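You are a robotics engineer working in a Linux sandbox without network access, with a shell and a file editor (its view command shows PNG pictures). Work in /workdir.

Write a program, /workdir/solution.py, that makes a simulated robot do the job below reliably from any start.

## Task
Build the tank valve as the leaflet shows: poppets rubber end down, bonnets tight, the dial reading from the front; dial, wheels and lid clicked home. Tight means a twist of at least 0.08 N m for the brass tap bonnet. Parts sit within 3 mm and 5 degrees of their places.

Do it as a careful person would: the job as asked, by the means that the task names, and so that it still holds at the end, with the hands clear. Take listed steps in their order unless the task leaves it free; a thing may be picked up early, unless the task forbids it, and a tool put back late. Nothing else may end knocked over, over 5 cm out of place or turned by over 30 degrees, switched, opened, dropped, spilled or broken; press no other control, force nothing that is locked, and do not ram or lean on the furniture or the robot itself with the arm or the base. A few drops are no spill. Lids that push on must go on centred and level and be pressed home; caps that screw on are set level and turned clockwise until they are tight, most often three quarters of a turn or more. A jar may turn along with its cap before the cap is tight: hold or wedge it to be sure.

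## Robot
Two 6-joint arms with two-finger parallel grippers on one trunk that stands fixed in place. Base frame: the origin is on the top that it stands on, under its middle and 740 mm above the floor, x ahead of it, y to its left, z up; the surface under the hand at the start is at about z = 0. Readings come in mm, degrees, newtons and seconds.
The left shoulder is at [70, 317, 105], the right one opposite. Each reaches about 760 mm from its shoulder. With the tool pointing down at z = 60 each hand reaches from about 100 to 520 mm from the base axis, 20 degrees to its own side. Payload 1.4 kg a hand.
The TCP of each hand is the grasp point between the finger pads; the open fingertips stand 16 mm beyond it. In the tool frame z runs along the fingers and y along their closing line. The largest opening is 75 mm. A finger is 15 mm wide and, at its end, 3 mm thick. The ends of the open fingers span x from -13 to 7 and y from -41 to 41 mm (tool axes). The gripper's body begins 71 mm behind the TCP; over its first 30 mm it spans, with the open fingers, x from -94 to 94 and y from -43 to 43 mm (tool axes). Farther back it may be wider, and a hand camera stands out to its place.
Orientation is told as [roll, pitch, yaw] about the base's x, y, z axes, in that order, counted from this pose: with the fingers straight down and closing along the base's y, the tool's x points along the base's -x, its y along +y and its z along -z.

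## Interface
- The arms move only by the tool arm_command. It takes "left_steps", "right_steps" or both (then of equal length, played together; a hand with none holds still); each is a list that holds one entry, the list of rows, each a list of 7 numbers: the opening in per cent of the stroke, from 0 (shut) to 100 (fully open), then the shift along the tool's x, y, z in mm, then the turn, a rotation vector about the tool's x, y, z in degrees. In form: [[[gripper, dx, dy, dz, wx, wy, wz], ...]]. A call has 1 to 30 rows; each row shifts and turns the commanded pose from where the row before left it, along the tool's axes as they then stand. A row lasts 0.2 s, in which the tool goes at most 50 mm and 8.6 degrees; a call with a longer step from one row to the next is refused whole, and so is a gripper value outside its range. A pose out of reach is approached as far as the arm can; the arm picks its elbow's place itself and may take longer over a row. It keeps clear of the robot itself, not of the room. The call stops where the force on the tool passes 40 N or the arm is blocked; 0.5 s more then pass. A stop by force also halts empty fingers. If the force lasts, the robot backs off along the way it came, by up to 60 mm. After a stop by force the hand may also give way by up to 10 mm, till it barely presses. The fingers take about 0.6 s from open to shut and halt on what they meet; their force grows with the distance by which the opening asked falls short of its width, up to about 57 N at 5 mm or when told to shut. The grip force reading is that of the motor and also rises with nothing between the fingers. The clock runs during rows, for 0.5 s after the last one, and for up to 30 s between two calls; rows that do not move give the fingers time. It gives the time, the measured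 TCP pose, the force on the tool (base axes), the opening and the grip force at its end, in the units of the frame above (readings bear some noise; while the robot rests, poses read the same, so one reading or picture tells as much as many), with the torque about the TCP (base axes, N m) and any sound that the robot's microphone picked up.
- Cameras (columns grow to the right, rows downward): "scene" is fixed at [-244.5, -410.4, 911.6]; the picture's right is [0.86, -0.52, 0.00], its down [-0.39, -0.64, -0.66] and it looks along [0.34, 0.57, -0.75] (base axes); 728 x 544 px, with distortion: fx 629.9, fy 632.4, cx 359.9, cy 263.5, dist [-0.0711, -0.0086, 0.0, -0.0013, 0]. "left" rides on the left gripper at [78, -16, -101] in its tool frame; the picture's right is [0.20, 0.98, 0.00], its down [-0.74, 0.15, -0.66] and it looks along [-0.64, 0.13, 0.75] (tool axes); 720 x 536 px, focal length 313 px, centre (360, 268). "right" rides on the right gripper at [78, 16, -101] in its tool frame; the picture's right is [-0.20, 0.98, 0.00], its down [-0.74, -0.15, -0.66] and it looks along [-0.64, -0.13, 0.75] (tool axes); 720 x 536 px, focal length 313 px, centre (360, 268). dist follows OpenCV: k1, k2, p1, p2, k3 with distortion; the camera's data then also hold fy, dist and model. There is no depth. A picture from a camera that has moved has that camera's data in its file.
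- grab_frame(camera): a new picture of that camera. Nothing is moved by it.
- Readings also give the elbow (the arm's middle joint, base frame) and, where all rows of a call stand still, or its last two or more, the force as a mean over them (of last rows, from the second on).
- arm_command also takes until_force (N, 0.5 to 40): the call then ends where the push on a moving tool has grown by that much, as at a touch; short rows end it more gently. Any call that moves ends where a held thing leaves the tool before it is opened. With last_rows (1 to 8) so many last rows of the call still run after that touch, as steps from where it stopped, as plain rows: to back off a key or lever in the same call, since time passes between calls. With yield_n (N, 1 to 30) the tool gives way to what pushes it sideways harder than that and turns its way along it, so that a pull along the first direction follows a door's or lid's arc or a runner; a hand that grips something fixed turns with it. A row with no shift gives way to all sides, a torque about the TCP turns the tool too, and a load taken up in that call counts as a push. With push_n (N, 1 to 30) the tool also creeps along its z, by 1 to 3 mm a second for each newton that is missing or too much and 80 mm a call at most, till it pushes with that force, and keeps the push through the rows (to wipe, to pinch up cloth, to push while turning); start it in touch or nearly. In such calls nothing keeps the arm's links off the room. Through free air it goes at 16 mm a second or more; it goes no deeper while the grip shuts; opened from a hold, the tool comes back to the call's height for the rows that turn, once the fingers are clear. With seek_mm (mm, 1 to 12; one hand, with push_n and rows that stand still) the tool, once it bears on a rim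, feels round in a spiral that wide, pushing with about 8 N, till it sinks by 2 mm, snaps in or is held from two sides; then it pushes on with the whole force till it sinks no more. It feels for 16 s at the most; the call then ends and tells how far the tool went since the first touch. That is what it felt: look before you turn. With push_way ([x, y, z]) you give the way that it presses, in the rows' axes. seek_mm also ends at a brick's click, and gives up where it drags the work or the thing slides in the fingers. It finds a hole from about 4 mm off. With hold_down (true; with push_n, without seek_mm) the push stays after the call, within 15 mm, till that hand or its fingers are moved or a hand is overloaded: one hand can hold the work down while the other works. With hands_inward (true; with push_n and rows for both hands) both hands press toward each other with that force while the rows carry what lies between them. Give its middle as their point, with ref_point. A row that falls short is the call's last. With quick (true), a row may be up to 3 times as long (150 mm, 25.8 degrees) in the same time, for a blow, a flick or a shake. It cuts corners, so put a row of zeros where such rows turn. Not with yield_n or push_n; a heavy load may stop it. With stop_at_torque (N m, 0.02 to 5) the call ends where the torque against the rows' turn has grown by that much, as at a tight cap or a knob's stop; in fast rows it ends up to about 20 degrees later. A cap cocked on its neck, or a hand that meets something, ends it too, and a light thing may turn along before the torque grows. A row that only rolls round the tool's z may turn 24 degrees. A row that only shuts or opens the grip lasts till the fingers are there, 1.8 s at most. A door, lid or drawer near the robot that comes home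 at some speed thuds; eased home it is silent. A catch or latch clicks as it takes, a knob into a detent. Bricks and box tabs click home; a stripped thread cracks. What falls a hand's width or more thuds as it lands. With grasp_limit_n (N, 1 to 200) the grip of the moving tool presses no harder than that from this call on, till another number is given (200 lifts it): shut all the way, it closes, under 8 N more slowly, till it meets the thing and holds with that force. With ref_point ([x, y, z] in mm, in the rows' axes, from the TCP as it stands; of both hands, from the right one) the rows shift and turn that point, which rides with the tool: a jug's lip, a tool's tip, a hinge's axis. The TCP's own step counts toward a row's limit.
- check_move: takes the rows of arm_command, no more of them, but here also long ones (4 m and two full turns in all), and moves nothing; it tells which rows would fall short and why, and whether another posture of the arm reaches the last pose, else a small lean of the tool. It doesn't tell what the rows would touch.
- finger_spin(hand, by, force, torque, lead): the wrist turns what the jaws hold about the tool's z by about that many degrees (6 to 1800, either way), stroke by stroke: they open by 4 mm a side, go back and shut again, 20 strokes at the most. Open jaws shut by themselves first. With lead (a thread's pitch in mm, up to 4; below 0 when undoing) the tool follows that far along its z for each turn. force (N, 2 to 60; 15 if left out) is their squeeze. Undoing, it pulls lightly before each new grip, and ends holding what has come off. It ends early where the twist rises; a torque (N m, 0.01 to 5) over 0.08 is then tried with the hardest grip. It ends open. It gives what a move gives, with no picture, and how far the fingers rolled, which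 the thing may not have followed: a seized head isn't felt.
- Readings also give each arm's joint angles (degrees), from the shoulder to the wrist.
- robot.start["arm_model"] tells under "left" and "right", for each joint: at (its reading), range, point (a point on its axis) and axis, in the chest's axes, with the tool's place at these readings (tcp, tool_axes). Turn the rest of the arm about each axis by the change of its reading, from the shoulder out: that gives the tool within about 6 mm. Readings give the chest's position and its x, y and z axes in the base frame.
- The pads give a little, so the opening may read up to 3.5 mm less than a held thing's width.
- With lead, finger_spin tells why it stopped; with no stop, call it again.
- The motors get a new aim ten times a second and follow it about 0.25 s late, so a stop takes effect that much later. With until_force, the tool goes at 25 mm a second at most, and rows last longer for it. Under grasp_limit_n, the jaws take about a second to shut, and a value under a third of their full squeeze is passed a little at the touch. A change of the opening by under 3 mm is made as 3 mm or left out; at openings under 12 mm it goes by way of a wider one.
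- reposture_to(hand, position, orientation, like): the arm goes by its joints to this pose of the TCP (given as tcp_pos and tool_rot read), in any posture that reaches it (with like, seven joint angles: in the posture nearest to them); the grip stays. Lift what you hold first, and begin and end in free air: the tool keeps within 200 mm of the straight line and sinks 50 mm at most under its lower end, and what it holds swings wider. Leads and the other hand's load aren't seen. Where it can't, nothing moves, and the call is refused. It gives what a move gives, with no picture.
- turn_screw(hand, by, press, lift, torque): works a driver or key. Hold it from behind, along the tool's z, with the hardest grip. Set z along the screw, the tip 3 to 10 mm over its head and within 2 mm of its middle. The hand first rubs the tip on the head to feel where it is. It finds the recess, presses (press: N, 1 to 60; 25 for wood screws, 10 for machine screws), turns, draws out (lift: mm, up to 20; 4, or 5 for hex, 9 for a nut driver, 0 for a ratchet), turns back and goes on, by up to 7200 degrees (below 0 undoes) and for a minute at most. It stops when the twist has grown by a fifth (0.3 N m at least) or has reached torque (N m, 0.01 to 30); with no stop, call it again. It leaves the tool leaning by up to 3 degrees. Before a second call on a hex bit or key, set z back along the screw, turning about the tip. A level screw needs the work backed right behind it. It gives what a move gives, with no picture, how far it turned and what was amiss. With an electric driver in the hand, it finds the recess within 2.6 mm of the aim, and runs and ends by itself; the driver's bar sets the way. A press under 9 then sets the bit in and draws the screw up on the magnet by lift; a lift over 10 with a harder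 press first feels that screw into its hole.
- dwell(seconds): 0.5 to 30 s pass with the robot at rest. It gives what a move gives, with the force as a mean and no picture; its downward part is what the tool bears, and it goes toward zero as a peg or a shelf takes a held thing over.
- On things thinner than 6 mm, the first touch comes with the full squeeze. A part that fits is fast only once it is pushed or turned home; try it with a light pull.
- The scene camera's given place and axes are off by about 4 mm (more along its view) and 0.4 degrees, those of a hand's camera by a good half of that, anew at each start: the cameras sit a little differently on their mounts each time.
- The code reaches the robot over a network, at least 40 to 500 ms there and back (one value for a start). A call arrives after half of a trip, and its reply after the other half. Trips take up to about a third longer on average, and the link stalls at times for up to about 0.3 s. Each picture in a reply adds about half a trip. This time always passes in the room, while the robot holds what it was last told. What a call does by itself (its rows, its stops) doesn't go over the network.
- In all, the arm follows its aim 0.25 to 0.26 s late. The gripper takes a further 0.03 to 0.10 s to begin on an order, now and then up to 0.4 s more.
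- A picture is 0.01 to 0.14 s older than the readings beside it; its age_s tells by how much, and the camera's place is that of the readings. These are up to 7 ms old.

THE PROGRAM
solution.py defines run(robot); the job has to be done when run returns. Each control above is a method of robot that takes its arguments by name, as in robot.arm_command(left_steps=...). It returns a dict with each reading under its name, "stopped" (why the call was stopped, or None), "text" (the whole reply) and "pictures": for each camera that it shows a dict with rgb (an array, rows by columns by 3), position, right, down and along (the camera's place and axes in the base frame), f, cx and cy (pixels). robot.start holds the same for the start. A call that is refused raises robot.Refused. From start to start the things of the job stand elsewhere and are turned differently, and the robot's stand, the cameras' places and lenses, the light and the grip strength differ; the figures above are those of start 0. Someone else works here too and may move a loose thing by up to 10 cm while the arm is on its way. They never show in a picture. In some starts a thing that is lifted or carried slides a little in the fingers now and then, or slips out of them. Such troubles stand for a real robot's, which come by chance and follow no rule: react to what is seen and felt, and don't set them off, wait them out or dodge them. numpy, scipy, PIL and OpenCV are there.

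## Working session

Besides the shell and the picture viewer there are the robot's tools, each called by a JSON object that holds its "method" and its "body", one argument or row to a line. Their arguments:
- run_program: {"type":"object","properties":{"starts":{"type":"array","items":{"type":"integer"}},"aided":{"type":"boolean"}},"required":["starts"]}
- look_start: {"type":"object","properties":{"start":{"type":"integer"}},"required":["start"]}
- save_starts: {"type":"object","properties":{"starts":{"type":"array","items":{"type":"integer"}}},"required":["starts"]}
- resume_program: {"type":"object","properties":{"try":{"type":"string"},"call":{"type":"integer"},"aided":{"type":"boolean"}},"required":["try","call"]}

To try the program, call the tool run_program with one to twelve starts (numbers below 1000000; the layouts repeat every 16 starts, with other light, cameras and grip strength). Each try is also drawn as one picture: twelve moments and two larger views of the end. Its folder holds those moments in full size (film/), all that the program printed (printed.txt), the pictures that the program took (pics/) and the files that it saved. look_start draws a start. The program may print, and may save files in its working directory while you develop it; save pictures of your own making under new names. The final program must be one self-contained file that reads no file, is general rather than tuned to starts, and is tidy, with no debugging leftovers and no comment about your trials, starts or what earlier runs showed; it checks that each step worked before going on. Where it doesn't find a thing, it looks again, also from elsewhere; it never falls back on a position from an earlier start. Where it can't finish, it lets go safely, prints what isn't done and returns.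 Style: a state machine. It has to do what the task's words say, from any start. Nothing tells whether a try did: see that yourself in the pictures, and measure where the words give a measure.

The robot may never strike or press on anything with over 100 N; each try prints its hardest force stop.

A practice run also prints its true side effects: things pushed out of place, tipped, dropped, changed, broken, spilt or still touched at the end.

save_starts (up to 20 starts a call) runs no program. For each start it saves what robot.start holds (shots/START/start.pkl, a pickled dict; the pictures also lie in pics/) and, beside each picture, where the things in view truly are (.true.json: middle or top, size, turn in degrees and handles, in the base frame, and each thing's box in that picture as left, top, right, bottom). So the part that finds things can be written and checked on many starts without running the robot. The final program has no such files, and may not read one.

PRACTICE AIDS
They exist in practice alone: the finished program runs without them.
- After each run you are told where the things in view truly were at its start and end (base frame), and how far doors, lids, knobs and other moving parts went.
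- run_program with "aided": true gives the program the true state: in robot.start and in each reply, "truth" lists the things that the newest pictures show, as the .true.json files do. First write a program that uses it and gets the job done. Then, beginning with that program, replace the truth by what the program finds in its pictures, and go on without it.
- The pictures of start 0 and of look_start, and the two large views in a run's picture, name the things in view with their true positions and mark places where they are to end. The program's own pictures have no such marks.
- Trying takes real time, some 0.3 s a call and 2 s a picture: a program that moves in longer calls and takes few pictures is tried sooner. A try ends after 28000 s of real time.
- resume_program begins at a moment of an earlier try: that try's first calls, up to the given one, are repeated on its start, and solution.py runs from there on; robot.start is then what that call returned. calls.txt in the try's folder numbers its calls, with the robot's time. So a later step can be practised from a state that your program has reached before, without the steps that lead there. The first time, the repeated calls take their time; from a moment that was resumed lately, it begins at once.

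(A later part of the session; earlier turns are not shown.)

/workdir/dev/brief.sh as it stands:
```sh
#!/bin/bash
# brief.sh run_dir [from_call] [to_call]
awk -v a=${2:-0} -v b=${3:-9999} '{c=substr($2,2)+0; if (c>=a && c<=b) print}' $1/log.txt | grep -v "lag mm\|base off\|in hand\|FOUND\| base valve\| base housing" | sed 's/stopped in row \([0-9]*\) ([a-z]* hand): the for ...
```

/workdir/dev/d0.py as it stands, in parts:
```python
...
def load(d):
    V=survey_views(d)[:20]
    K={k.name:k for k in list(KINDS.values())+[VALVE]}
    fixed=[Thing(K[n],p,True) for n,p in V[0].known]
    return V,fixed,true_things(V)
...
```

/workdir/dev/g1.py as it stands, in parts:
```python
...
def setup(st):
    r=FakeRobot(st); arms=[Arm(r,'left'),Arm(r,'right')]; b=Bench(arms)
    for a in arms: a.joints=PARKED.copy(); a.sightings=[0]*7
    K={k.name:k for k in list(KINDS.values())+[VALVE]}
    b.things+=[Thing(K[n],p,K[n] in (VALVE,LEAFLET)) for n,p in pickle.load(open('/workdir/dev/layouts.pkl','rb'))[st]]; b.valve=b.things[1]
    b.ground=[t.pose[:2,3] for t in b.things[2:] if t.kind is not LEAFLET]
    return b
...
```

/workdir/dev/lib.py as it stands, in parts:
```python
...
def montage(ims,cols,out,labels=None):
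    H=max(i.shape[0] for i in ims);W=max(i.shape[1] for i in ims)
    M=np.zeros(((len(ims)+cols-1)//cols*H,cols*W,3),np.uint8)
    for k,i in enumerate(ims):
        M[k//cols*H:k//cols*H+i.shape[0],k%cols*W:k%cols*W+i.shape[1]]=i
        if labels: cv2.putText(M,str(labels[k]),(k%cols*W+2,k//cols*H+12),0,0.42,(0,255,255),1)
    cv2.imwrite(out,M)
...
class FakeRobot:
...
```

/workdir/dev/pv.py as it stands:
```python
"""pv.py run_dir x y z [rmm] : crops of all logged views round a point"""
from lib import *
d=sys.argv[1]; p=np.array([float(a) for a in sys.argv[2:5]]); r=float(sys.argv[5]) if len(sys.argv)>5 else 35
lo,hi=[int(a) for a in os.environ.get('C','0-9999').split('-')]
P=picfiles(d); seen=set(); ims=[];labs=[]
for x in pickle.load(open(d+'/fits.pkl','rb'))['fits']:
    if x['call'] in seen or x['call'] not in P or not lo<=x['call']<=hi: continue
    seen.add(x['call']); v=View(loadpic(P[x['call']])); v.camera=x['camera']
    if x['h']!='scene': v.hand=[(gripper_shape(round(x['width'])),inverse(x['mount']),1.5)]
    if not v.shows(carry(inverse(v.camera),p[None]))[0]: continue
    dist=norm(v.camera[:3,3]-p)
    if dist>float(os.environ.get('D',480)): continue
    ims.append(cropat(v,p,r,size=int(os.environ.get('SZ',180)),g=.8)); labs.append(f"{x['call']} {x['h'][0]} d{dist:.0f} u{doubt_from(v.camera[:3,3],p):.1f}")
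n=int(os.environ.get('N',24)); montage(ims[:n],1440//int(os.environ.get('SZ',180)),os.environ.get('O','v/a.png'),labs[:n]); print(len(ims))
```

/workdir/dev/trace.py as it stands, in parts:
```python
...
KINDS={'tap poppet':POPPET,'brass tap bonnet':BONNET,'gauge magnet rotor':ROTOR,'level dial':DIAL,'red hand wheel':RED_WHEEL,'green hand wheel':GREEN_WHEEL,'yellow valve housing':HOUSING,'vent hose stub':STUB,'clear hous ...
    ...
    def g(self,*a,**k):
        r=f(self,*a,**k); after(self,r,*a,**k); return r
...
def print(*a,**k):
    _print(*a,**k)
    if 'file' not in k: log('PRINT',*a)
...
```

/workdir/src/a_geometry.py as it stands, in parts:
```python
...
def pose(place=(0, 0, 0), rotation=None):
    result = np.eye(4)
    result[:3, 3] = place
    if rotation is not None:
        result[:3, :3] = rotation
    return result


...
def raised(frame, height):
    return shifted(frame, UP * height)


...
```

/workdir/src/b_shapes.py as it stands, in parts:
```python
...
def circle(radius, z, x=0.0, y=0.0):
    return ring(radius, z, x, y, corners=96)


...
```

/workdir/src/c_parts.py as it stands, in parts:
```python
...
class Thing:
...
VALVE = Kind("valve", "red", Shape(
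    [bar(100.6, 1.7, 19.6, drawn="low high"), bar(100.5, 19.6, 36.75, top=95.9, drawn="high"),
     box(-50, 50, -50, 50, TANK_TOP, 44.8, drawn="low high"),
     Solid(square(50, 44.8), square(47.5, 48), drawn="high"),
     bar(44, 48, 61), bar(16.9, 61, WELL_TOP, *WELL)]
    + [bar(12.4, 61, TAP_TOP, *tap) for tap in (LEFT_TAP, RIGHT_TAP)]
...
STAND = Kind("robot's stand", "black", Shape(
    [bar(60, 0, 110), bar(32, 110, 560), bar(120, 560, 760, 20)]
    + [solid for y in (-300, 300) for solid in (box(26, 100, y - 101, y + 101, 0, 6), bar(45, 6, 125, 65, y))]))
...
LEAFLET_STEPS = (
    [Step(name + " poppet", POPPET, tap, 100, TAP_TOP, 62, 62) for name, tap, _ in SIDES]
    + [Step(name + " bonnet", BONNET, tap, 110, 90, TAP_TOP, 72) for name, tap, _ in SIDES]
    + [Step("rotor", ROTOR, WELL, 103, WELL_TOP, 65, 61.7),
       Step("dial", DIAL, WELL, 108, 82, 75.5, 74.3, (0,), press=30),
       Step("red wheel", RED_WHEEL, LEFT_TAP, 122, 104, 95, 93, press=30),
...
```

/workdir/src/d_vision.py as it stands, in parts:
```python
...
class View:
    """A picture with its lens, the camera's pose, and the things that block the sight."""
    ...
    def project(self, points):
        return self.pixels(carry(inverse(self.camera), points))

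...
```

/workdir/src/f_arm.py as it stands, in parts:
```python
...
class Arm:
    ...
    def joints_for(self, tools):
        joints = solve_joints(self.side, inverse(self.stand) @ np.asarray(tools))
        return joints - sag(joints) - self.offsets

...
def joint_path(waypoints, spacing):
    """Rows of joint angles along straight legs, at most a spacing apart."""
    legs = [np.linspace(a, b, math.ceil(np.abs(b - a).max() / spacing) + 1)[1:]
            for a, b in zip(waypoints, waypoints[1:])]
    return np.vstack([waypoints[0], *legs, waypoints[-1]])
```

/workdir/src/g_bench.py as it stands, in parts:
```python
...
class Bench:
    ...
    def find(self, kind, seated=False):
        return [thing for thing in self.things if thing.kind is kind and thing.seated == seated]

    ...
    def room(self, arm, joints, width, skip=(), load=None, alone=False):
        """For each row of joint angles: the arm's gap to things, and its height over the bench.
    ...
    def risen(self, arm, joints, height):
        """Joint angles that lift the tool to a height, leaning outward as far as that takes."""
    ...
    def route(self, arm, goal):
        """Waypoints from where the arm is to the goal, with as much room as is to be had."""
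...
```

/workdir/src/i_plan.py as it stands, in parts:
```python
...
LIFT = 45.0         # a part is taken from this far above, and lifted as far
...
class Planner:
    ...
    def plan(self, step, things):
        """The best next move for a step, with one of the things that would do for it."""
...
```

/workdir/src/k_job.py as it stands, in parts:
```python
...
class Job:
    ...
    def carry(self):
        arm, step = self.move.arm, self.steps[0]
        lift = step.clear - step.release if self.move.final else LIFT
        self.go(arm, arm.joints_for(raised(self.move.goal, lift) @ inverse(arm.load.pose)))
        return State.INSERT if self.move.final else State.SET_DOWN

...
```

View /workdir/v/a.png

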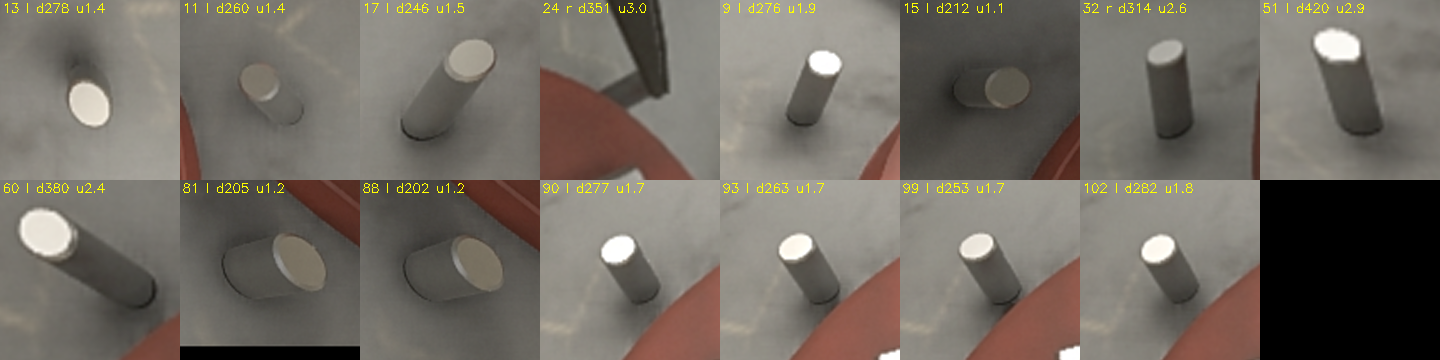

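View /workdir/v/b.png

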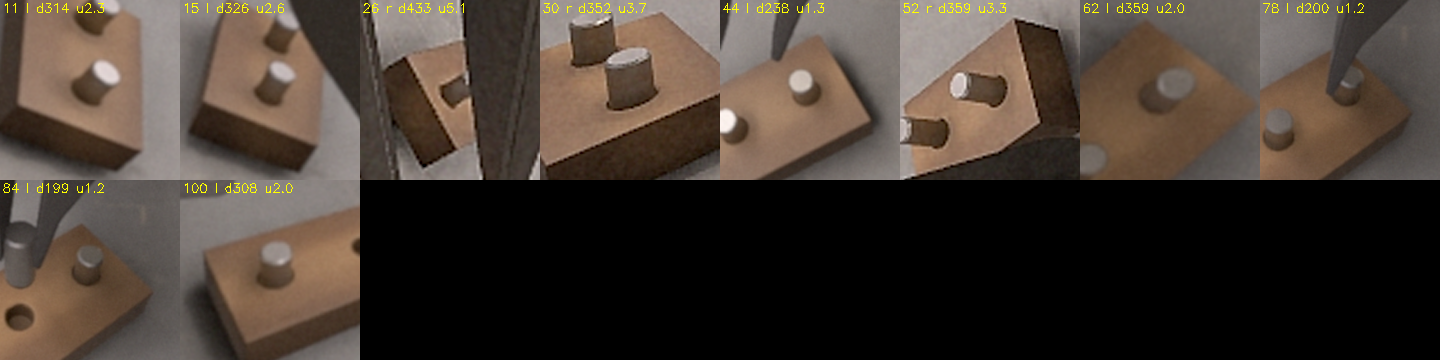

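```bash
cd /workdir && c=$(grep "PRINT Setback" runs/015_start100/log.txt | head -1 | awk '{print substr($2,2)}'); echo $c; W=200 dev/brief.sh runs/015_start100 $((c-26)) $c; echo ------; c=$(grep "PRINT Setback" runs/015_start101/log.txt | head -1 | awk '{print substr($2,2)}'); W=200 dev/brief.sh runs/015_start101 $((c-24)) $c
```

```text
270
1709 c244 arm l 3 t770 tcp [287.7, -94.5, 94.3] F [-0.8, 0.9, -0.5] w 44.9
1710 c245 arm l 5 t772 tcp [287.7, -92.8, 126.4] F [-0.5, 0.1, -0.6] w 44.9
1710 c245 CHECK
1711 c246 check dial q0.95 182 at [293.4 -99.8 81.7] tilt 0.2 yaw 1.4
1711 c246 off [ 0. 0. -0. -0.1 -0.1 1.5]
1711 c246 SURVEY
1711 c246 PLAN
1711 c246 MOVE red wheel right cost 1.4 from [220. 57.1 8. ] tilt 8/8 w 33 bite 4 final
1711 c246 APPROACH
1713 c247 arm l 16 t777 tcp [286.4, 299.1, 432.2] F [-0.3, -0.3, -0.4] w 44.9
1715 c248 arm r 17 t782 tcp [219.2, 58.2, 72.4] F [1.5, 1.8, 0.2] w 54.7
1716 c249 confirm red wheel True at [219.5 58.5 8.6] tilt 0 yaw 17 doubt 1.1 scores [0.68, 0.68, 0.68, 0.67]
1716 c249 GRASP
1716 c250 arm r 2 t783 tcp [219.6, 59.6, 51.6] F [0.2, -0.1, -0.1] w 54.7
1717 c251 arm r 6 u12 t785 tcp [218.2, 58.8, 27.2] F [0.0, 0.7, 0.9] w 54.7
1718 c252 arm r 3 {'grasp_limit_n': 30.0} t788 tcp [218.3, 58.4, 26.2] F [0.7, 0.0, 0.6] w 32.9
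1719 c253 arm r 5 t789 tcp [218.2, 58.6, 68.1] F [-1.1, -0.5, -1.3] w 32.9
1720 c254 load red wheel q0.76 94 at [220. 60.7 48.8] tilt 0.8 yaw 17.2
1720 c254 CARRY
1721 c255 arm r 8 t792 tcp [328.7, -74.8, 149.1] F [0.9, 0.0, 1.2] w 32.9
1721 c255 INSERT
1722 c256 load red wheel q0.62 87 at [332.2 -71.6 124.6] tilt 14.1 yaw -0.5
1723 c256 over seat [ 1.3 -0. 116.9 -10.4 10. 0.2]
1724 c257 arm r 3 u10 t794 tcp [321.7, -79.2, 136.8] F [0.7, 1.1, 1.2] w 32.9
1725 c258 load red wheel q0.62 86 at [328.6 -72.5 114.6] tilt 0.6 yaw 0.2
1725 c258 over seat [ -1.5 1. 106.2 0.3 -0.1 0.2]
1726 c259 arm r 1 t796 tcp [322.4, -80.0, 136.8] F [0.0, -0.6, -0.5] w 32.9
1726 c260 arm r 1 t797 tcp [324.0, -79.5, 138.0] F [-1.2, -0.2, -0.3] w 32.9
1727 c261 arm r 1 t798 tcp [322.9, -80.3, 135.8] F [-1.1, -1.5, -0.7] w 32.9
1728 c262 arm r 1 t799 tcp [322.8, -80.7, 136.6] F [1.1, 0.8, -0.5] w 32.9
1729 c263 arm r 1 t800 tcp [323.1, -80.3, 137.1] F [-0.1, -0.3, -0.9] w 32.9
1730 c264 arm r 3 u7 t801 tcp [323.6, -79.8, 132.3] F [0.4, 0.5, 0.1] w 32.9
1731 c265 arm r 5 u7 t804 tcp [323.3, -80.1, 125.4] F [-0.6, -0.6, -0.1] w 32.9 STOP5
1734 c266 arm r 13 u30 t808 tcp [321.2, -80.9, 100.2] F [-3.1, -2.9, 15.3] w 32.2
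1735 c267 arm r 3 t809 tcp [321.4, -80.7, 101.8] F [-2.1, -1.5, 1.6] w 32.2
1736 c268 arm r 3 t811 tcp [321.4, -80.6, 101.6] F [-0.3, -0.2, 0.8] w 42.3
1736 c269 arm r 4 t812 tcp [322.3, -80.3, 126.6] F [0.3, 0.0, -1.0] w 42.3
1736 c269 CHECK
1737 c270 check red wheel q0.25 123 at [329.1 -72.5 98.6] tilt 1.0 yaw 7.2
1737 c270 off [-0.2 0.2 -2.3 -0.7 -0.7 7.2]
1737 c270 PRINT Setback: the red wheel has not stayed in its place
1737 c270 RECOVER
1737 c270 SURVEY
------
1600 c180 arm r 1 u12 t686 tcp [330.9, -329.2, 100.9] F [0.6, 0.0, 0.1] w 34.6
1604 c181 fin r 0 {'hand': 'right', 'by': 290, 'force': 20, 'torque': 0.2, 'lead': 1.25} t699 tcp [331.6, -329.9, 100.4] F [1.1, 0.1, 0.1] w 34.6 fingers rolled: 0.0 strokes: 2 stopped: the twist at t
1605 c182 arm r 4 t700 tcp [330.3, -330.2, 124.0] F [-0.4, -0.4, -1.0] w 34.6
1605 c182 CHECK
1606 c183 check bonnet q0.63 255 at [ 329.7 -327.5 87.4] tilt 2.0 yaw 163.0
1606 c183 off [ 0.5 0.3 -6.4 2.4 -1.8 58.8]
1606 c183 SURVEY
1606 c183 PLAN
1606 c183 MOVE rotor right cost 5.1 from [356.5 122.5 10.1] tilt 8/8 w 20 bite 4 final
1606 c183 APPROACH
1608 c184 arm r 18 t707 tcp [348.7, 139.8, 82.2] F [-1.8, -2.1, -1.5] w 41.6
1609 c185 confirm rotor True at [357.5 123.6 10.4] tilt 0 yaw 0 doubt 1.0 scores [0.72, 0.71]
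1609 c185 GRASP
1610 c186 arm r 2 t710 tcp [347.6, 136.5, 60.0] F [-1.0, -1.2, 0.2] w 41.6
1611 c187 arm r 5 u12 t712 tcp [350.8, 139.3, 39.8] F [1.5, 1.1, 0.2] w 41.6
1611 c188 arm r 1 t713 tcp [348.7, 138.3, 33.7] F [1.7, 1.3, -0.1] w 41.6
1612 c189 arm r 1 t714 tcp [349.7, 140.4, 38.5] F [-1.8, -2.3, -0.3] w 41.6
1613 c190 arm r 3 {'grasp_limit_n': 20} t717 tcp [349.8, 140.6, 37.9] F [-2.2, -0.9, 0.4] w 19.0
1615 c191 arm r 5 t719 tcp [348.6, 138.4, 84.3] F [-2.0, -2.5, -0.3] w 19.0
1616 c192 load rotor q0.90 89 at [357.7 123.7 58.7] tilt 1.2 yaw 0.3
1616 c192 CARRY
1619 c193 arm r 28 t727 tcp [298.1, -286.7, 133.0] F [1.0, 0.7, -0.4] w 19.0
1619 c193 INSERT
1620 c194 load rotor q0.81 89 at [ 293.7 -296.9 108.1] tilt 6.3 yaw 164.7
1620 c194 over seat [-0.2 -4.2 97.2 5.7 2.1 -0.2]
1621 c195 arm r 2 t730 tcp [297.3, -295.4, 138.9] F [1.1, -0.1, 0.5] w 19.0
1623 c196 arm r 6 u10 t732 tcp [297.6, -296.9, 113.9] F [-0.2, 0.4, 0.2] w 19.0
1624 c197 load rotor q0.75 86 at [ 292.2 -302.8 88.2] tilt 0.8 yaw 164.9
1624 c197 over seat [-0.2 1.1 77.9 -0.7 -0.5 0.1]
1625 c198 arm r 1 t734 tcp [298.1, -295.2, 110.3] F [-0.8, 0.6, 1.0] w 19.0
1626 c199 arm r 3 u7 t736 tcp [297.1, -294.0, 106.6] F [1.1, 0.3, 0.3] w 19.0
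1627 c200 arm r 5 u7 t738 tcp [296.8, -294.8, 104.4] F [0.2, -0.2, 0.8] w 19.0 STOP4
1628 c201 load rotor q0.84 56 at [ 291.6 -301.4 78.5] tilt 0.6 yaw 164.7
1628 c201 over seat [ 0.3 -0.1 68.4 -0.1 0.5 -0.1]
1629 c202 arm r 3 t741 tcp [297.2, -294.0, 104.3] F [0.7, 0.4, 0.3] w 28.9
1630 c203 arm r 5 t743 tcp [297.1, -295.1, 142.4] F [-1.3, 0.2, -1.3] w 28.9
1630 c203 CHECK
1631 c204 check rotor q0.35 77 at [ 293.4 -300.9 68.4] tilt 0.7 yaw 164.7
1631 c204 off [ 0.2 0.3 -3.4 -0.6 0.2 0. ]
1631 c204 PRINT Setback: the rotor has not stayed in its place
1631 c204 RECOVER
1631 c204 SURVEY
```

```bash
cd /workdir && SZ=300 OMP_NUM_THREADS=1 python3 dev/show.py runs/015_start100 249 254 256 258 270 && cp v/a.png v/b.png && SZ=300 OMP_NUM_THREADS=1 python3 dev/show.py runs/015_start101 192 194 197 201 204 && python3 -c "
import cv2,numpy as np
a=cv2.imread('v/a.png');b=cv2.imread('v/b.png');w=min(a.shape[1],b.shape[1]);cv2.imwrite('v/a.png',np.vstack([b[:,:w],a[:,:w]]))"
```

```text
(no output)
```

View /workdir/v/a.png

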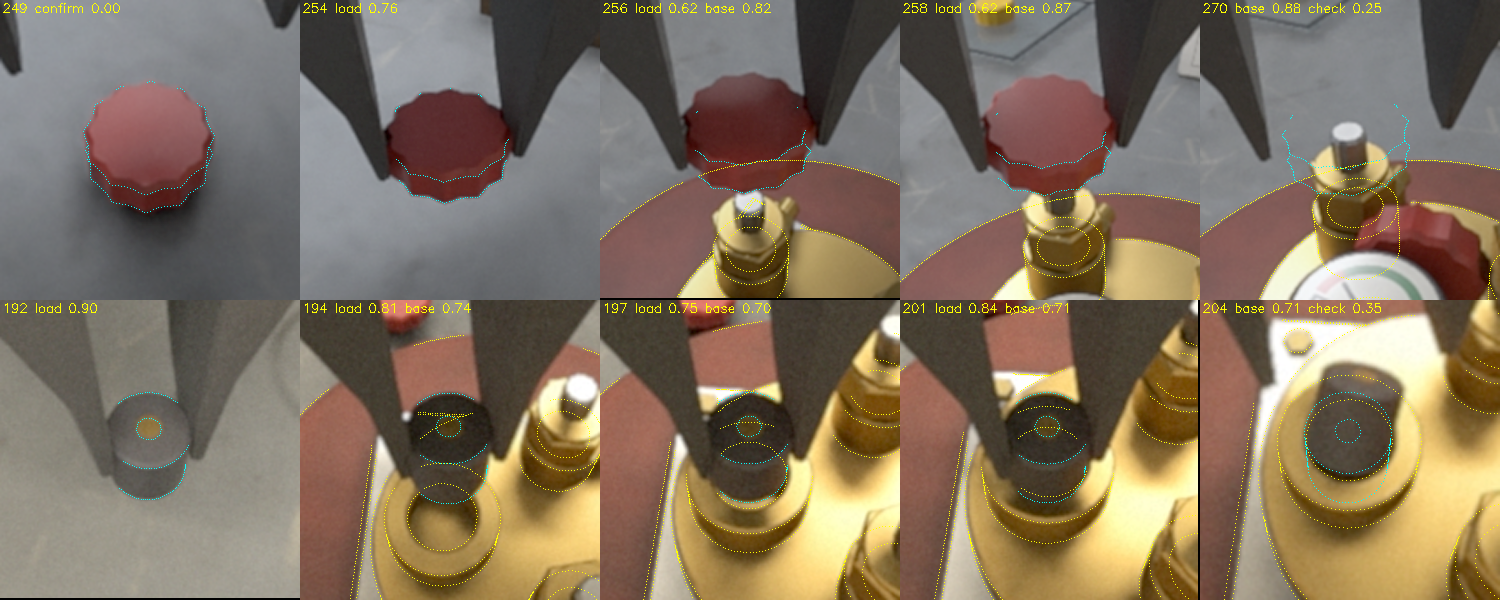

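```bash
cd /workdir && for s in 99 102; do for c in $(grep "PRINT Setback.*slipped" runs/015_start$s/log.txt | awk '{print substr($2,2)}'); do echo "== $s"; W=260 dev/brief.sh runs/015_start$s $((c-3)) $((c+4)) | grep -v SURVEY; done; done; echo; grep -E "confirm|MOVE|PRINT|FOUND" runs/015_start99/log.txt | tail -22 | cut -c1-150
```

```text
== 99
1779 c302 arm r 3 {'grasp_limit_n': 30.0} t987 tcp [46.4, 102.1, 28.3] F [-0.4, -1.3, -0.7] w 32.5
1781 c303 arm r 5 t989 tcp [46.2, 101.3, 72.9] F [0.7, 0.5, -0.5] w 32.5
1782 c304 load green wheel q0.83 98 at [ 51.6 101.6 52.1] tilt 0.1 yaw 12.8
1782 c304 CARRY
1783 c305 arm r 17 t992 tcp [87.9, 92.7, 165.2] F [0.2, 0.0, 0.3] w 12.7 stopped in row 5 (right hand): the held thing left the tool; the commanded pose is now the measured one
1783 c305 PRINT Setback: the green wheel has slipped out of the fingers
1783 c305 RECOVER
1784 c305 PRINT Setback: there is no clear way for the right arm
1784 c305 RECOVER
1784 c305 PRINT Setback: there is no clear way for the right arm
1784 c305 RECOVER
1785 c305 PRINT Setback: there is no clear way for the right arm
1785 c305 RECOVER
1787 c306 arm r 7 t997 tcp [156.8, -14.7, 247.6] F [1.1, -0.1, 0.4] w 14.9
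1788 c307 view 307 leads [] missing ['green wheel']
1789 c308 view 308 leads [] missing ['green wheel']
1790 c309 arm r 15 t1003 tcp [102.0, -18.8, 253.6] F [-0.6, 0.4, -0.1] w 14.9
== 102
1716 c265 arm r 3 {'grasp_limit_n': 57} t780 tcp [51.1, -649.5, 66.7] F [0.3, 0.7, 0.7] w 2.5
1717 c266 arm r 5 t782 tcp [52.6, -650.1, 108.9] F [0.3, 0.0, -2.4] w 2.5
1718 c267 load housing q0.76 896 at [ 108. -618.1 78.4] tilt 0.1 yaw 154.8
1718 c267 CARRY
1721 c268 arm r 18 t786 tcp [285.9, -420.0, 213.2] F [0.6, 0.4, -0.7] w 0.0 heard: thud stopped in row 13 (right hand): the held thing left the tool; the commanded pose is now the measured one
1721 c268 PRINT Setback: the housing has slipped out of the fingers
1721 c268 RECOVER
1722 c269 arm r 6 t788 tcp [283.2, -327.8, 200.1] F [-0.2, -0.5, 1.0] w 15.0
1723 c270 view 270 leads [] missing []
1723 c270 PLAN
1723 c270 MOVE housing right cost 5.4 from [ 322.8 -454.2 37.6] tilt 15/15 w 3 bite 8 final
1723 c270 APPROACH
1724 c271 arm r 8 t792 tcp [267.5, -496.7, 110.4] F [-0.4, 0.8, -0.6] w 25.1
1726 c272 confirm housing True at [ 321.1 -454.9 36.1] tilt 0 yaw 162 doubt 1.5 scores [0.61, 0.61, 0.48, 0.44]
1726 c272 GRASP
== 102
1751 c300 arm r 5 t833 tcp [300.6, -652.6, 85.5] F [-0.3, -0.2, -0.9] w 39.3
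1751 c301 load hose stub q0.91 309 at [ 302.1 -651.4 59.1] tilt 0.4 yaw 57.2
1751 c301 CARRY
1755 c302 arm r 17 t838 tcp [253.6, -538.3, 147.5] F [-0.7, 1.4, -1.2] w 39.3
1756 c303 arm r 17 t841 tcp [274.3, -498.0, 151.6] F [-0.1, 0.6, -0.3] w 15.8 heard: thud stopped in row 9 (right hand): the held thing left the tool; the commanded pose is now the measured one
1756 c303 PRINT Setback: the hose stub has slipped out of the fingers
1756 c303 RECOVER
1757 c304 arm r 8 t843 tcp [239.9, -419.3, 218.9] F [0.4, 0.6, 1.5] w 15.1
1759 c305 view 305 leads [('hose stub', 0.42, [345.0, -512.0])] missing ['hose stub']
1760 c306 arm r 15 t848 tcp [194.8, -489.6, 168.1] F [-0.9, -0.7, 1.0] w 15.1
1762 c307 view 307 leads [('hose stub', 0.47, [341.0, -517.0])] missing ['hose stub']

1777 c299    confirm green wheel True at [ 50.6 101.6   8.2] tilt 0 yaw 13 doubt 1.0 scores [0.72, 0.71, 0.71, 0.71]
1783 c305 PRINT Setback: the green wheel has slipped out of the fingers
1784 c305 PRINT Setback: there is no clear way for the right arm
1784 c305 PRINT Setback: there is no clear way for the right arm
1785 c305 PRINT Setback: there is no clear way for the right arm
1791 c310 PRINT Setback: there is no clear way for the right arm
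1794 c312    FOUND in 312 green wheel [ 33.6 183.8  16.5] tilt 90 yaw 173 doubt 2.2
1794 c312 MOVE green wheel left cost 22.1 from [ 33.6 183.8  16.5] tilt 38/52 w 33 bite 4 final
1796 c313 PRINT Setback: there is no clear way for the left arm
1796 c313 MOVE green wheel left cost 22.1 from [ 33.6 183.8  16.5] tilt 38/52 w 33 bite 4 final
1796 c313 PRINT Setback: there is no clear way for the left arm
1797 c313 MOVE green wheel left cost 22.1 from [ 33.6 183.8  16.5] tilt 38/52 w 33 bite 4 final
1797 c313 PRINT Setback: there is no clear way for the left arm
1797 c313 MOVE green wheel left cost 22.1 from [ 33.6 183.8  16.5] tilt 38/52 w 33 bite 4 final
1797 c313 PRINT Setback: there is no clear way for the left arm
1797 c313 MOVE green wheel left cost 22.1 from [ 33.6 183.8  16.5] tilt 38/52 w 33 bite 4 final
1798 c313 PRINT Setback: there is no clear way for the left arm
1798 c313 MOVE green wheel left cost 22.1 from [ 33.6 183.8  16.5] tilt 38/52 w 33 bite 4 final
1798 c313 PRINT Setback: there is no clear way for the left arm
1798 c313 MOVE green wheel left cost 22.1 from [ 33.6 183.8  16.5] tilt 38/52 w 33 bite 4 final
1798 c313 PRINT Setback: there is no clear way for the left arm
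1798 c313 PRINT Not done: green wheel, housing, left hose stub, right hose stub, lid
```

```bash
cd /workdir && grep -E "confirm|MOVE|PRINT|FOUND" runs/015_start102/log.txt | tail -22 | cut -c1-170; grep -h -o "stopped in row.*\(left the tool\|held\|slip\)[^;]*" runs/01[345]_*/log.txt | cut -c1-160; W=200 dev/brief.sh runs/015_start96 124 127
```

```text
1688 c241 MOVE green wheel right cost 1.4 from [205.6  82.3   8. ] tilt 8/8 w 33 bite 4 final
1690 c243    confirm green wheel True at [203.8  82.1   8.8] tilt 0 yaw 6 doubt 1.1 scores [0.61, 0.61, 0.61, 0.61]
1711 c260 MOVE housing right cost 5.4 from [ 107.2 -619.3   37.6] tilt 15/15 w 3 bite 8 final
1714 c262    confirm housing True at [ 106.6 -617.6   35.5] tilt 0 yaw 154 doubt 1.5 scores [0.7, 0.7, 0.59, 0.42]
1721 c268 PRINT Setback: the housing has slipped out of the fingers
1723 c270    FOUND in 270 housing [ 322.8 -454.2   37.6] tilt 0 yaw 163 doubt 2.1
1723 c270 MOVE housing right cost 5.4 from [ 322.8 -454.2   37.6] tilt 15/15 w 3 bite 8 final
1726 c272    confirm housing True at [ 321.1 -454.9   36.1] tilt 0 yaw 162 doubt 1.5 scores [0.61, 0.61, 0.48, 0.44]
1745 c294 MOVE left hose stub right cost 20.0 from [ 299.1 -651.8   18.9] tilt 8/8 w 40 bite 4.0 RELAY [ 270. -510.    0.]
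1747 c296    confirm hose stub True at [ 301.1 -652.1   16.9] tilt 0 yaw 57 doubt 1.1 scores [0.75, 0.75, 0.75, 0.57]
1756 c303 PRINT Setback: the hose stub has slipped out of the fingers
1810 c341 PRINT Setback: no arm can bring the left hose stub to its place
1813 c343    FOUND in 343 hose stub [ 241.2 -302.2   18.9] tilt 0 yaw -65 doubt 2.0
1829 c352 PRINT Setback: there is no clear way for the left arm
1830 c352 PRINT Setback: there is no clear way for the left arm
1830 c352 PRINT Setback: there is no clear way for the left arm
1860 c373 MOVE left hose stub right cost 30.6 from [ 241.2 -302.2   18.9] tilt 0/0 w 26 bite 5 RELAY [ 270. -510.    0.]
1863 c375    confirm hose stub True at [ 242.1 -302.2   17.5] tilt 0 yaw -65 doubt 1.0 scores [0.7, 0.7, 0.7, 0.33]
1875 c386 MOVE left hose stub right cost 4.4 from [ 270.5 -508.8   18.9] tilt 15/15 w 31.5 bite 5 final
1878 c388    confirm hose stub True at [ 269.9 -508.5   17.9] tilt 0 yaw -150 doubt 1.1 scores [0.74, 0.51, 0.48, 0.41]
1959 c445 PRINT The right hose stub is nowhere to be seen.
1961 c446 PRINT Not done: right hose stub, lid
stopped in row 4 (left hand): the held thing left the tool
stopped in row 5 (left hand): the held thing left the tool
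stopped in row 9 (right hand): the held thing left the tool
stopped in row 13 (right hand): the held thing left the tool
stopped in row 9 (right hand): the held thing left the tool
stopped in row 5 (right hand): the held thing left the tool
1483 c124 arm r 17 t367 tcp [494.9, -325.2, 198.1] F [-0.1, -0.1, 0.6] w 14.4
1484 c125 view 125 leads [] missing ['poppet']
1484 c125 SURVEY
1485 c126 arm r 12 t370 tcp [372.3, -484.8, 204.4] F [0.4, 2.2, -1.0] w 14.4 the right forearm leant on something, up to 33 N stops so far: 1 stopped in row 9 (right hand): the arm was blocked (forear
1485 c126 PRINT Setback: the right arm did not arrive (stopped in row 9 (right hand): the arm was blocked (forearm on something outside); the commanded pose is now the measured one)
1485 c126 RECOVER
1485 c126 SURVEY
1486 c127 arm r 11 t374 tcp [290.2, -301.7, 428.8] F [0.5, -0.2, -1.5] w 14.4 the right forearm leant on something, up to 9 N stops so far: 1
```

View /workdir/runs/015_start96/film.png

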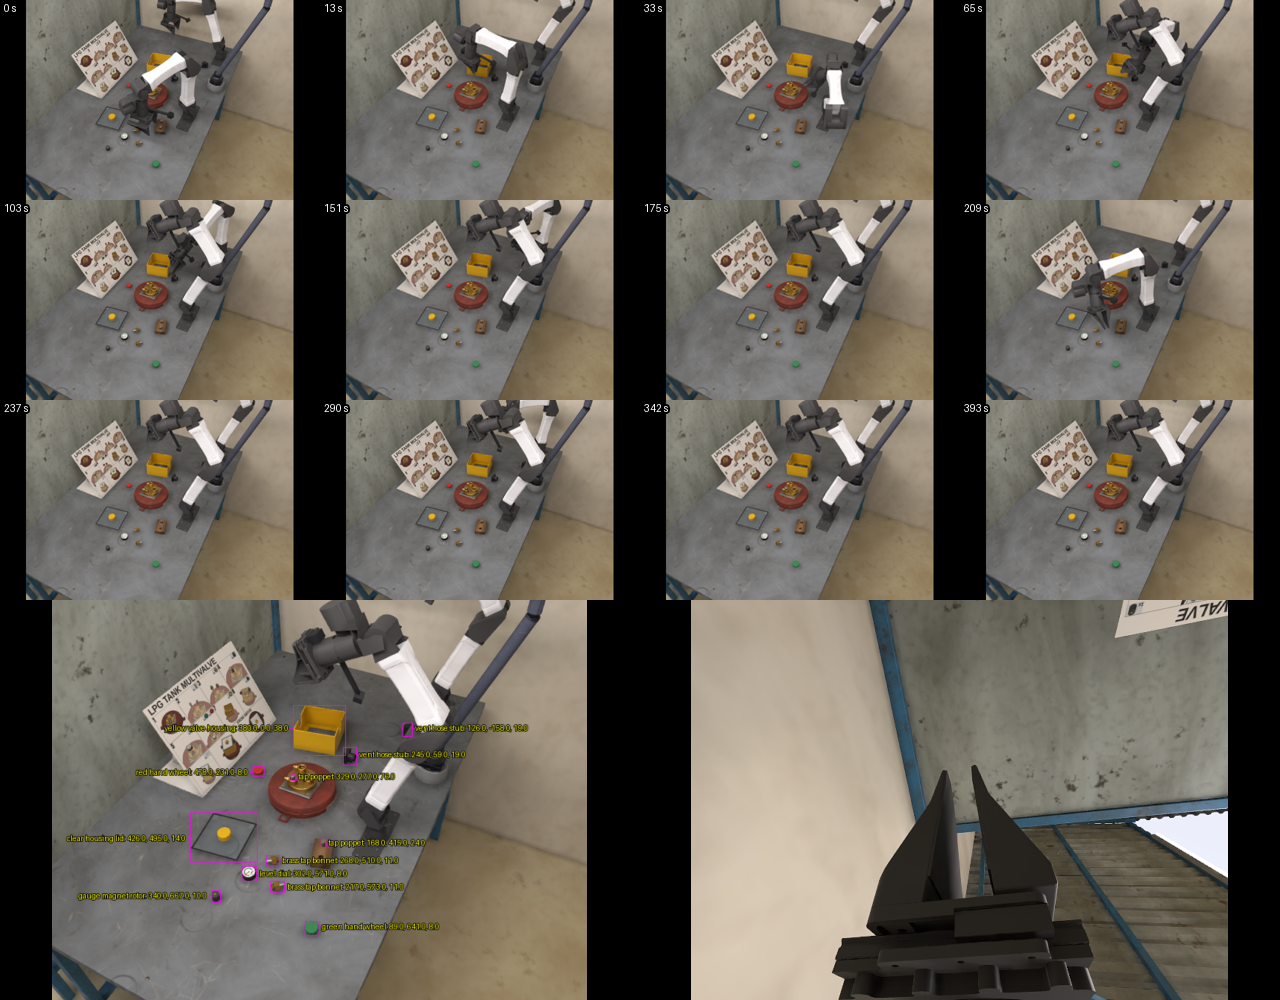

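```bash
cd /workdir && grep "c12[456] .* arm " runs/015_start96/log.txt | cut -c1-420; sed -n 122,127p runs/015_start96/calls.txt | cut -c1-200; ls runs/015_start96/film; grep -n "valve q" runs/015_start96/log.txt | head -3; python3 - <<'E'
import pickle,numpy as np
np.set_printoptions(precision=1,suppress=True)
for n,p,s in pickle.load(open('/workdir/runs/015_start96/fits.pkl','rb'))['things']: print(n,p[:3,3],np.degrees(np.arctan2(p[1,0],p[0,0])).round())
E
```

```text
1483 c124       arm r 17  t367 tcp [494.9, -325.2, 198.1] F [-0.1, -0.1, 0.6] w 14.4
1485 c126       arm r 12  t370 tcp [372.3, -484.8, 204.4] F [0.4, 2.2, -1.0] w 14.4 the right forearm leant on something, up to 33 N stops so far: 1 stopped in row 9 (right hand): the arm was blocked (forearm on something outside); the commanded pose is now the measured one
1485 c126 PRINT Setback: the right arm did not arrive (stopped in row 9 (right hand): the arm was blocked (forearm on something outside); the commanded pose is now the measured one)
122 361.7 s arm_command
123 362.0 s grab_frame
124 366.9 s arm_command
125 367.2 s grab_frame
126 370.5 s arm_command
127 373.6 s arm_command
00_0s.png
01_13s.png
02_33s.png
03_65s.png
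04_103s.png
05_151s.png
06_175s.png
07_209s.png
08_237s.png
09_290s.png
10_342s.png
11_393s.png
6:   6 c5      valve q 0.51 [309.6 252.4  -1.4  -0.2   0.8   1.9]
7:   8 c5      valve q 0.84 [310.3 251.3  -1.9  -0.2   0.4   0.1]
173:1435 c86     base valve q0.78 1052 at [317.2 251.   39. ] tilt 0.6 yaw 0.1
robot's stand [0. 0. 0.] 0.0
valve [315.7 250.5   0. ] 0.0
leaflet [645.7 196.7   0. ] -1.0
lid [428.8 495.2   0. ] 8.0
red wheel [481.7 230.2   0. ] 1.0
hose stub [245.   59.4   0. ] 179.0
bonnet [254.6 503.5  11. ] 36.0
dial [302.2 573.6   0. ] 7.0
rotor [340.2 671.    0. ] 0.0
hose stub [ 126.2 -158.2    0. ] -62.0
drilled block [162.1 436.1   0. ] 107.0
green wheel [ 89.2 644.4   0. ] 12.0
bonnet [228.8 588.   11. ] -136.0
housing [380.9  -2.5   0. ] 101.0
poppet [329.7 277.6  62.6] -60.0
```

```bash
cd /workdir && cat > dev/w1.py <<'E'
from lib import *
L=pickle.load(open('dev/layouts.pkl','rb')); ims=[]
for st in (0,8,11,10,1,2):
    r=FakeRobot(st); v=View(r.start['pictures']['scene']); V=dict(L[st])['valve']; im=v.rgb[...,::-1].copy()
    for y in (-800,-700,700,800):
        px=v.project(carry(V,[(x,y,0) for x in range(-400,451,10)]))
        for u in px: cv2.circle(im,tuple(int(a) for a in u),1,(0,255,255) if abs(y)==700 else (0,0,255),-1)
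    for x in (-400,-300,440):
        px=v.project(carry(V,[(x,y,0) for y in range(-800,801,15)]))
        for u in px: cv2.circle(im,tuple(int(a) for a in u),1,(255,255,0) if x!=-400 else (255,0,255),-1)
    ims.append(cv2.resize(im,None,fx=.72,fy=.72,interpolation=cv2.INTER_AREA))
montage(ims,3,'v/a.png',[0,8,11,10,1,2])
E
OMP_NUM_THREADS=1 python3 dev/w1.py
```

```text
(no output)
```

View /workdir/v/a.png

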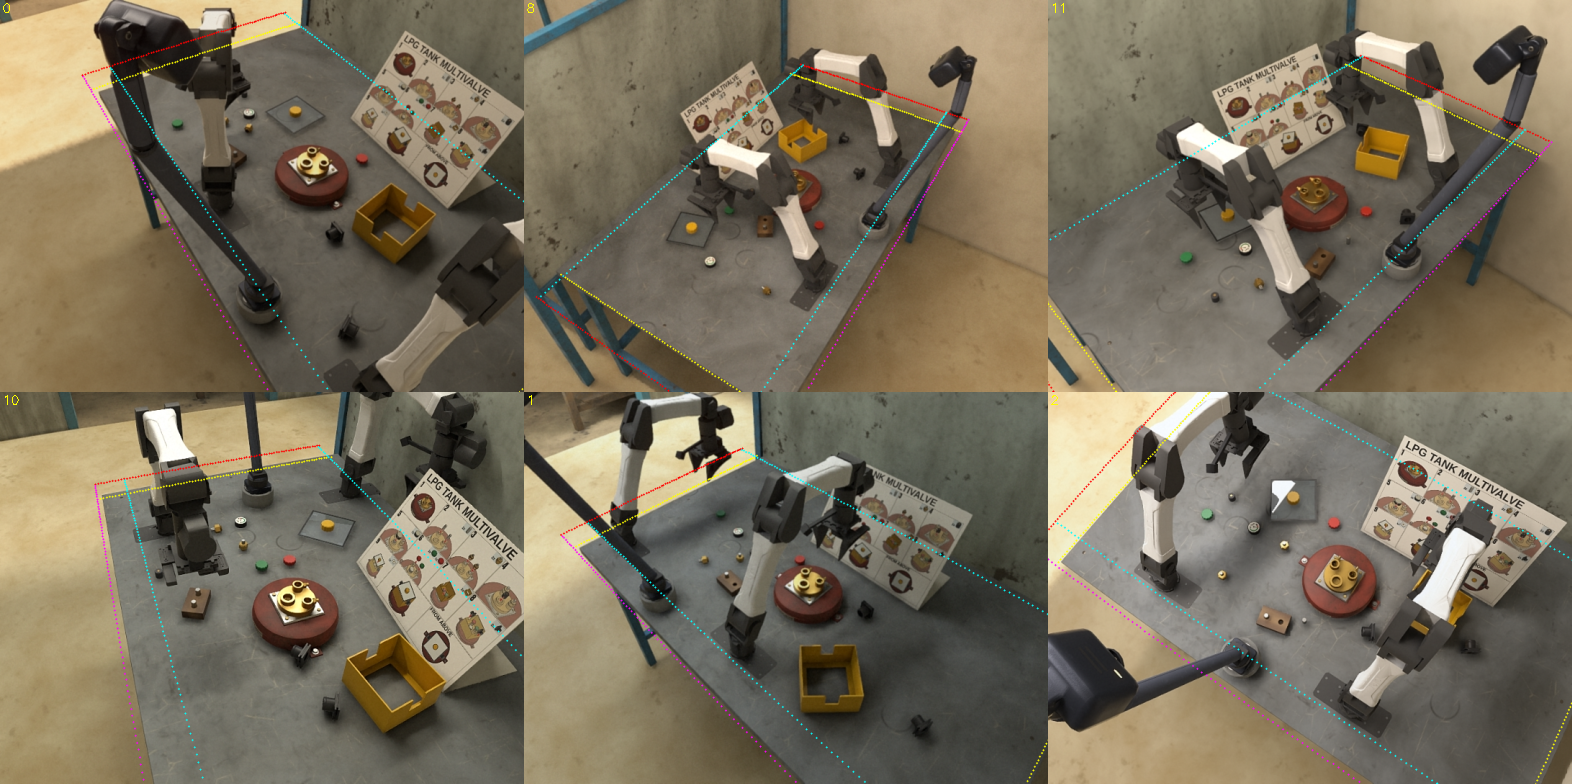

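```bash
cd /workdir && C=304-446 N=8 D=420 O=v/b.png OMP_NUM_THREADS=1 python3 dev/pv.py runs/015_start102 347 -516 17 40; C=271-400 N=8 D=400 O=v/c.png OMP_NUM_THREADS=1 python3 dev/pv.py runs/015_start100 320 -99 79 55;  C=204-400 N=8 D=400 O=v/d.png OMP_NUM_THREADS=1 python3 dev/pv.py runs/015_start101 294 -297 79 40; cat > dev/vs.py <<'E'
import cv2,numpy as np,sys
I=[cv2.imread(f'v/{n}.png') for n in sys.argv[1:]]; w=max(i.shape[1] for i in I)
cv2.imwrite('v/a.png',np.vstack([np.pad(i,((0,0),(0,w-i.shape[1]),(0,0))) for i in I]))
E
python3 dev/vs.py b c d
```

```text
18
7
5
```

View /workdir/v/a.png

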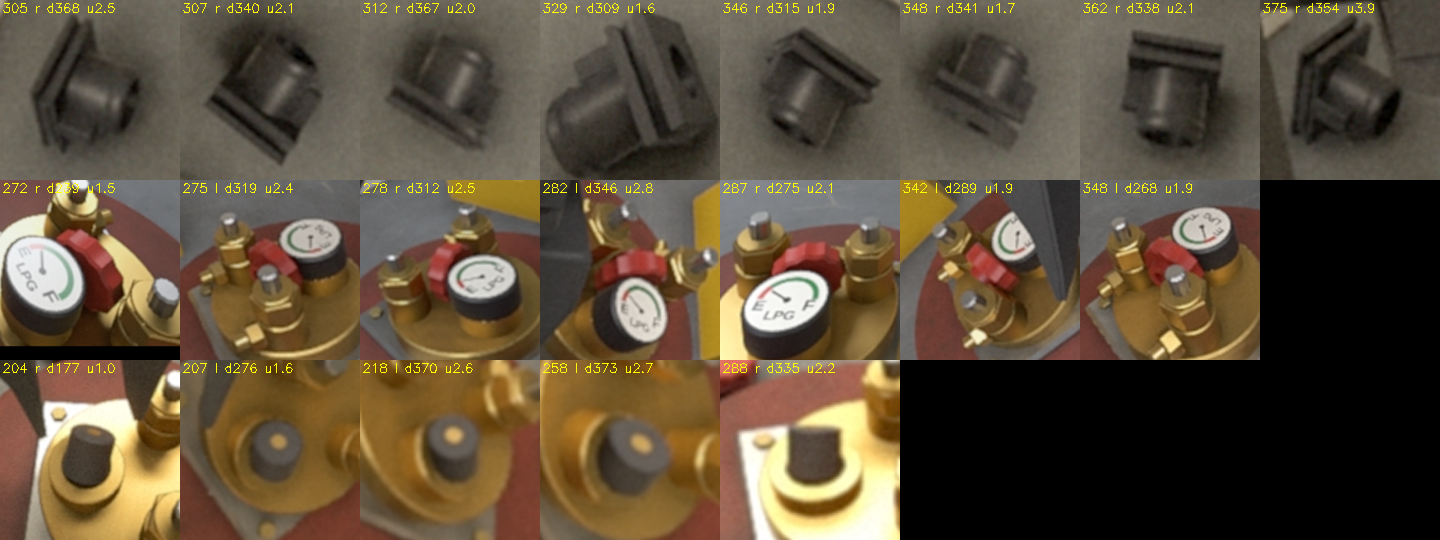

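```bash
cd /workdir && W=220 dev/brief.sh runs/015_start99 305 313 | grep " arm " ; head -c 600 runs/015_start99/calls.txt | tail -3; cat > dev/r1.py <<'E'
from g1 import *
b=setup(3); K={k.name:k for k in list(KINDS.values())+[VALVE,STAND]}
b.things=[Thing(K[n],p,s) for n,p,s in pickle.load(open('/workdir/runs/015_start99/fits.pkl','rb'))['things']]
P=Planner(b); step=LEAFLET_STEPS[7]; m=P.plan(step,b.find(step.kind)); print(m.arm.name,m.cost)
arm=m.arm; arm.width=arm.opening=55; goal=arm.joints_for(raised(m.thing.pose@m.grip.tool,LIFT))[0]; print(goal)
t=time.time(); print(b.route(arm,goal),time.time()-t)
path=joint_path([arm.joints,goal],5); t=time.time(); g,h=b.room(arm,path,55); print(len(path),time.time()-t); print(g,h)
for H in (120,160,210,270):
    last=b.risen(arm,goal,H); g,h=b.room(arm,joint_path([last,goal],2.5),55); print(H,last,g.min(),h.min(),g[-1],h[-1])
E
OMP_NUM_THREADS=1 python3 dev/r1.py
```

```text
1783 c305 arm r 17 t992 tcp [87.9, 92.7, 165.2] F [0.2, 0.0, 0.3] w 12.7 stopped in row 5 (right hand): the held thing left the tool; the commanded pose is now the measured one
1787 c306 arm r 7 t997 tcp [156.8, -14.7, 247.6] F [1.1, -0.1, 0.4] w 14.9
1790 c309 arm r 15 t1003 tcp [102.0, -18.8, 253.6] F [-0.6, 0.4, -0.1] w 14.9
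1793 c311 arm r 13 t1008 tcp [133.7, 84.9, 264.2] F [-0.7, -0.9, -0.8] w 14.9
1796 c313 arm r 17 t1013 tcp [282.3, -301.5, 430.3] F [-0.7, 0.7, 0.7] w 14.9
27 64.9 s arm_command
28 65.1 s grab_frame
29 68.2 s arleft 22.04554673520868
[150.26   0.05 134.67  77.13 111.56 -30.71]
None 0.25125670433044434
33 0.006559133529663086
[ 60.    60.    60.    60.    60.    60.    60.    60.    60.    60.    60.    57.31  40.19  50.81  60.    60.    51.14  26.34   1.03 -24.57 -50.32 -70.29 -45.47 -19.81  -3.21   9.57   9.51  27.12  33.36  29.12  29.2
  22.17  22.17] [367.55 370.4  373.05 368.29 352.97 336.72 320.53 304.44 288.51 272.78 257.32 242.16 227.35 212.95 198.99 185.52 172.57 160.19 148.4  137.24 126.11 115.65 105.92  96.93  88.71  81.27  74.64  68.83  63.84  59.69  56.39
  53.92  53.92]
120 [163.84 -15.7  135.14  84.82 125.88  -5.4 ] -12.81041762078872 53.92341445145207 22.172018700418093 53.92341445145207
160 [150.26   0.05 134.67  77.13 111.56 -30.71] 22.172018700418093 53.92341445145207 22.172018700418093 53.92341445145207
210 [150.26   0.05 134.67  77.13 111.56 -30.71] 22.172018700418093 53.92341445145207 22.172018700418093 53.92341445145207
270 [150.26   0.05 134.67  77.13 111.56 -30.71] 22.172018700418093 53.92341445145207 22.172018700418093 53.92341445145207
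```

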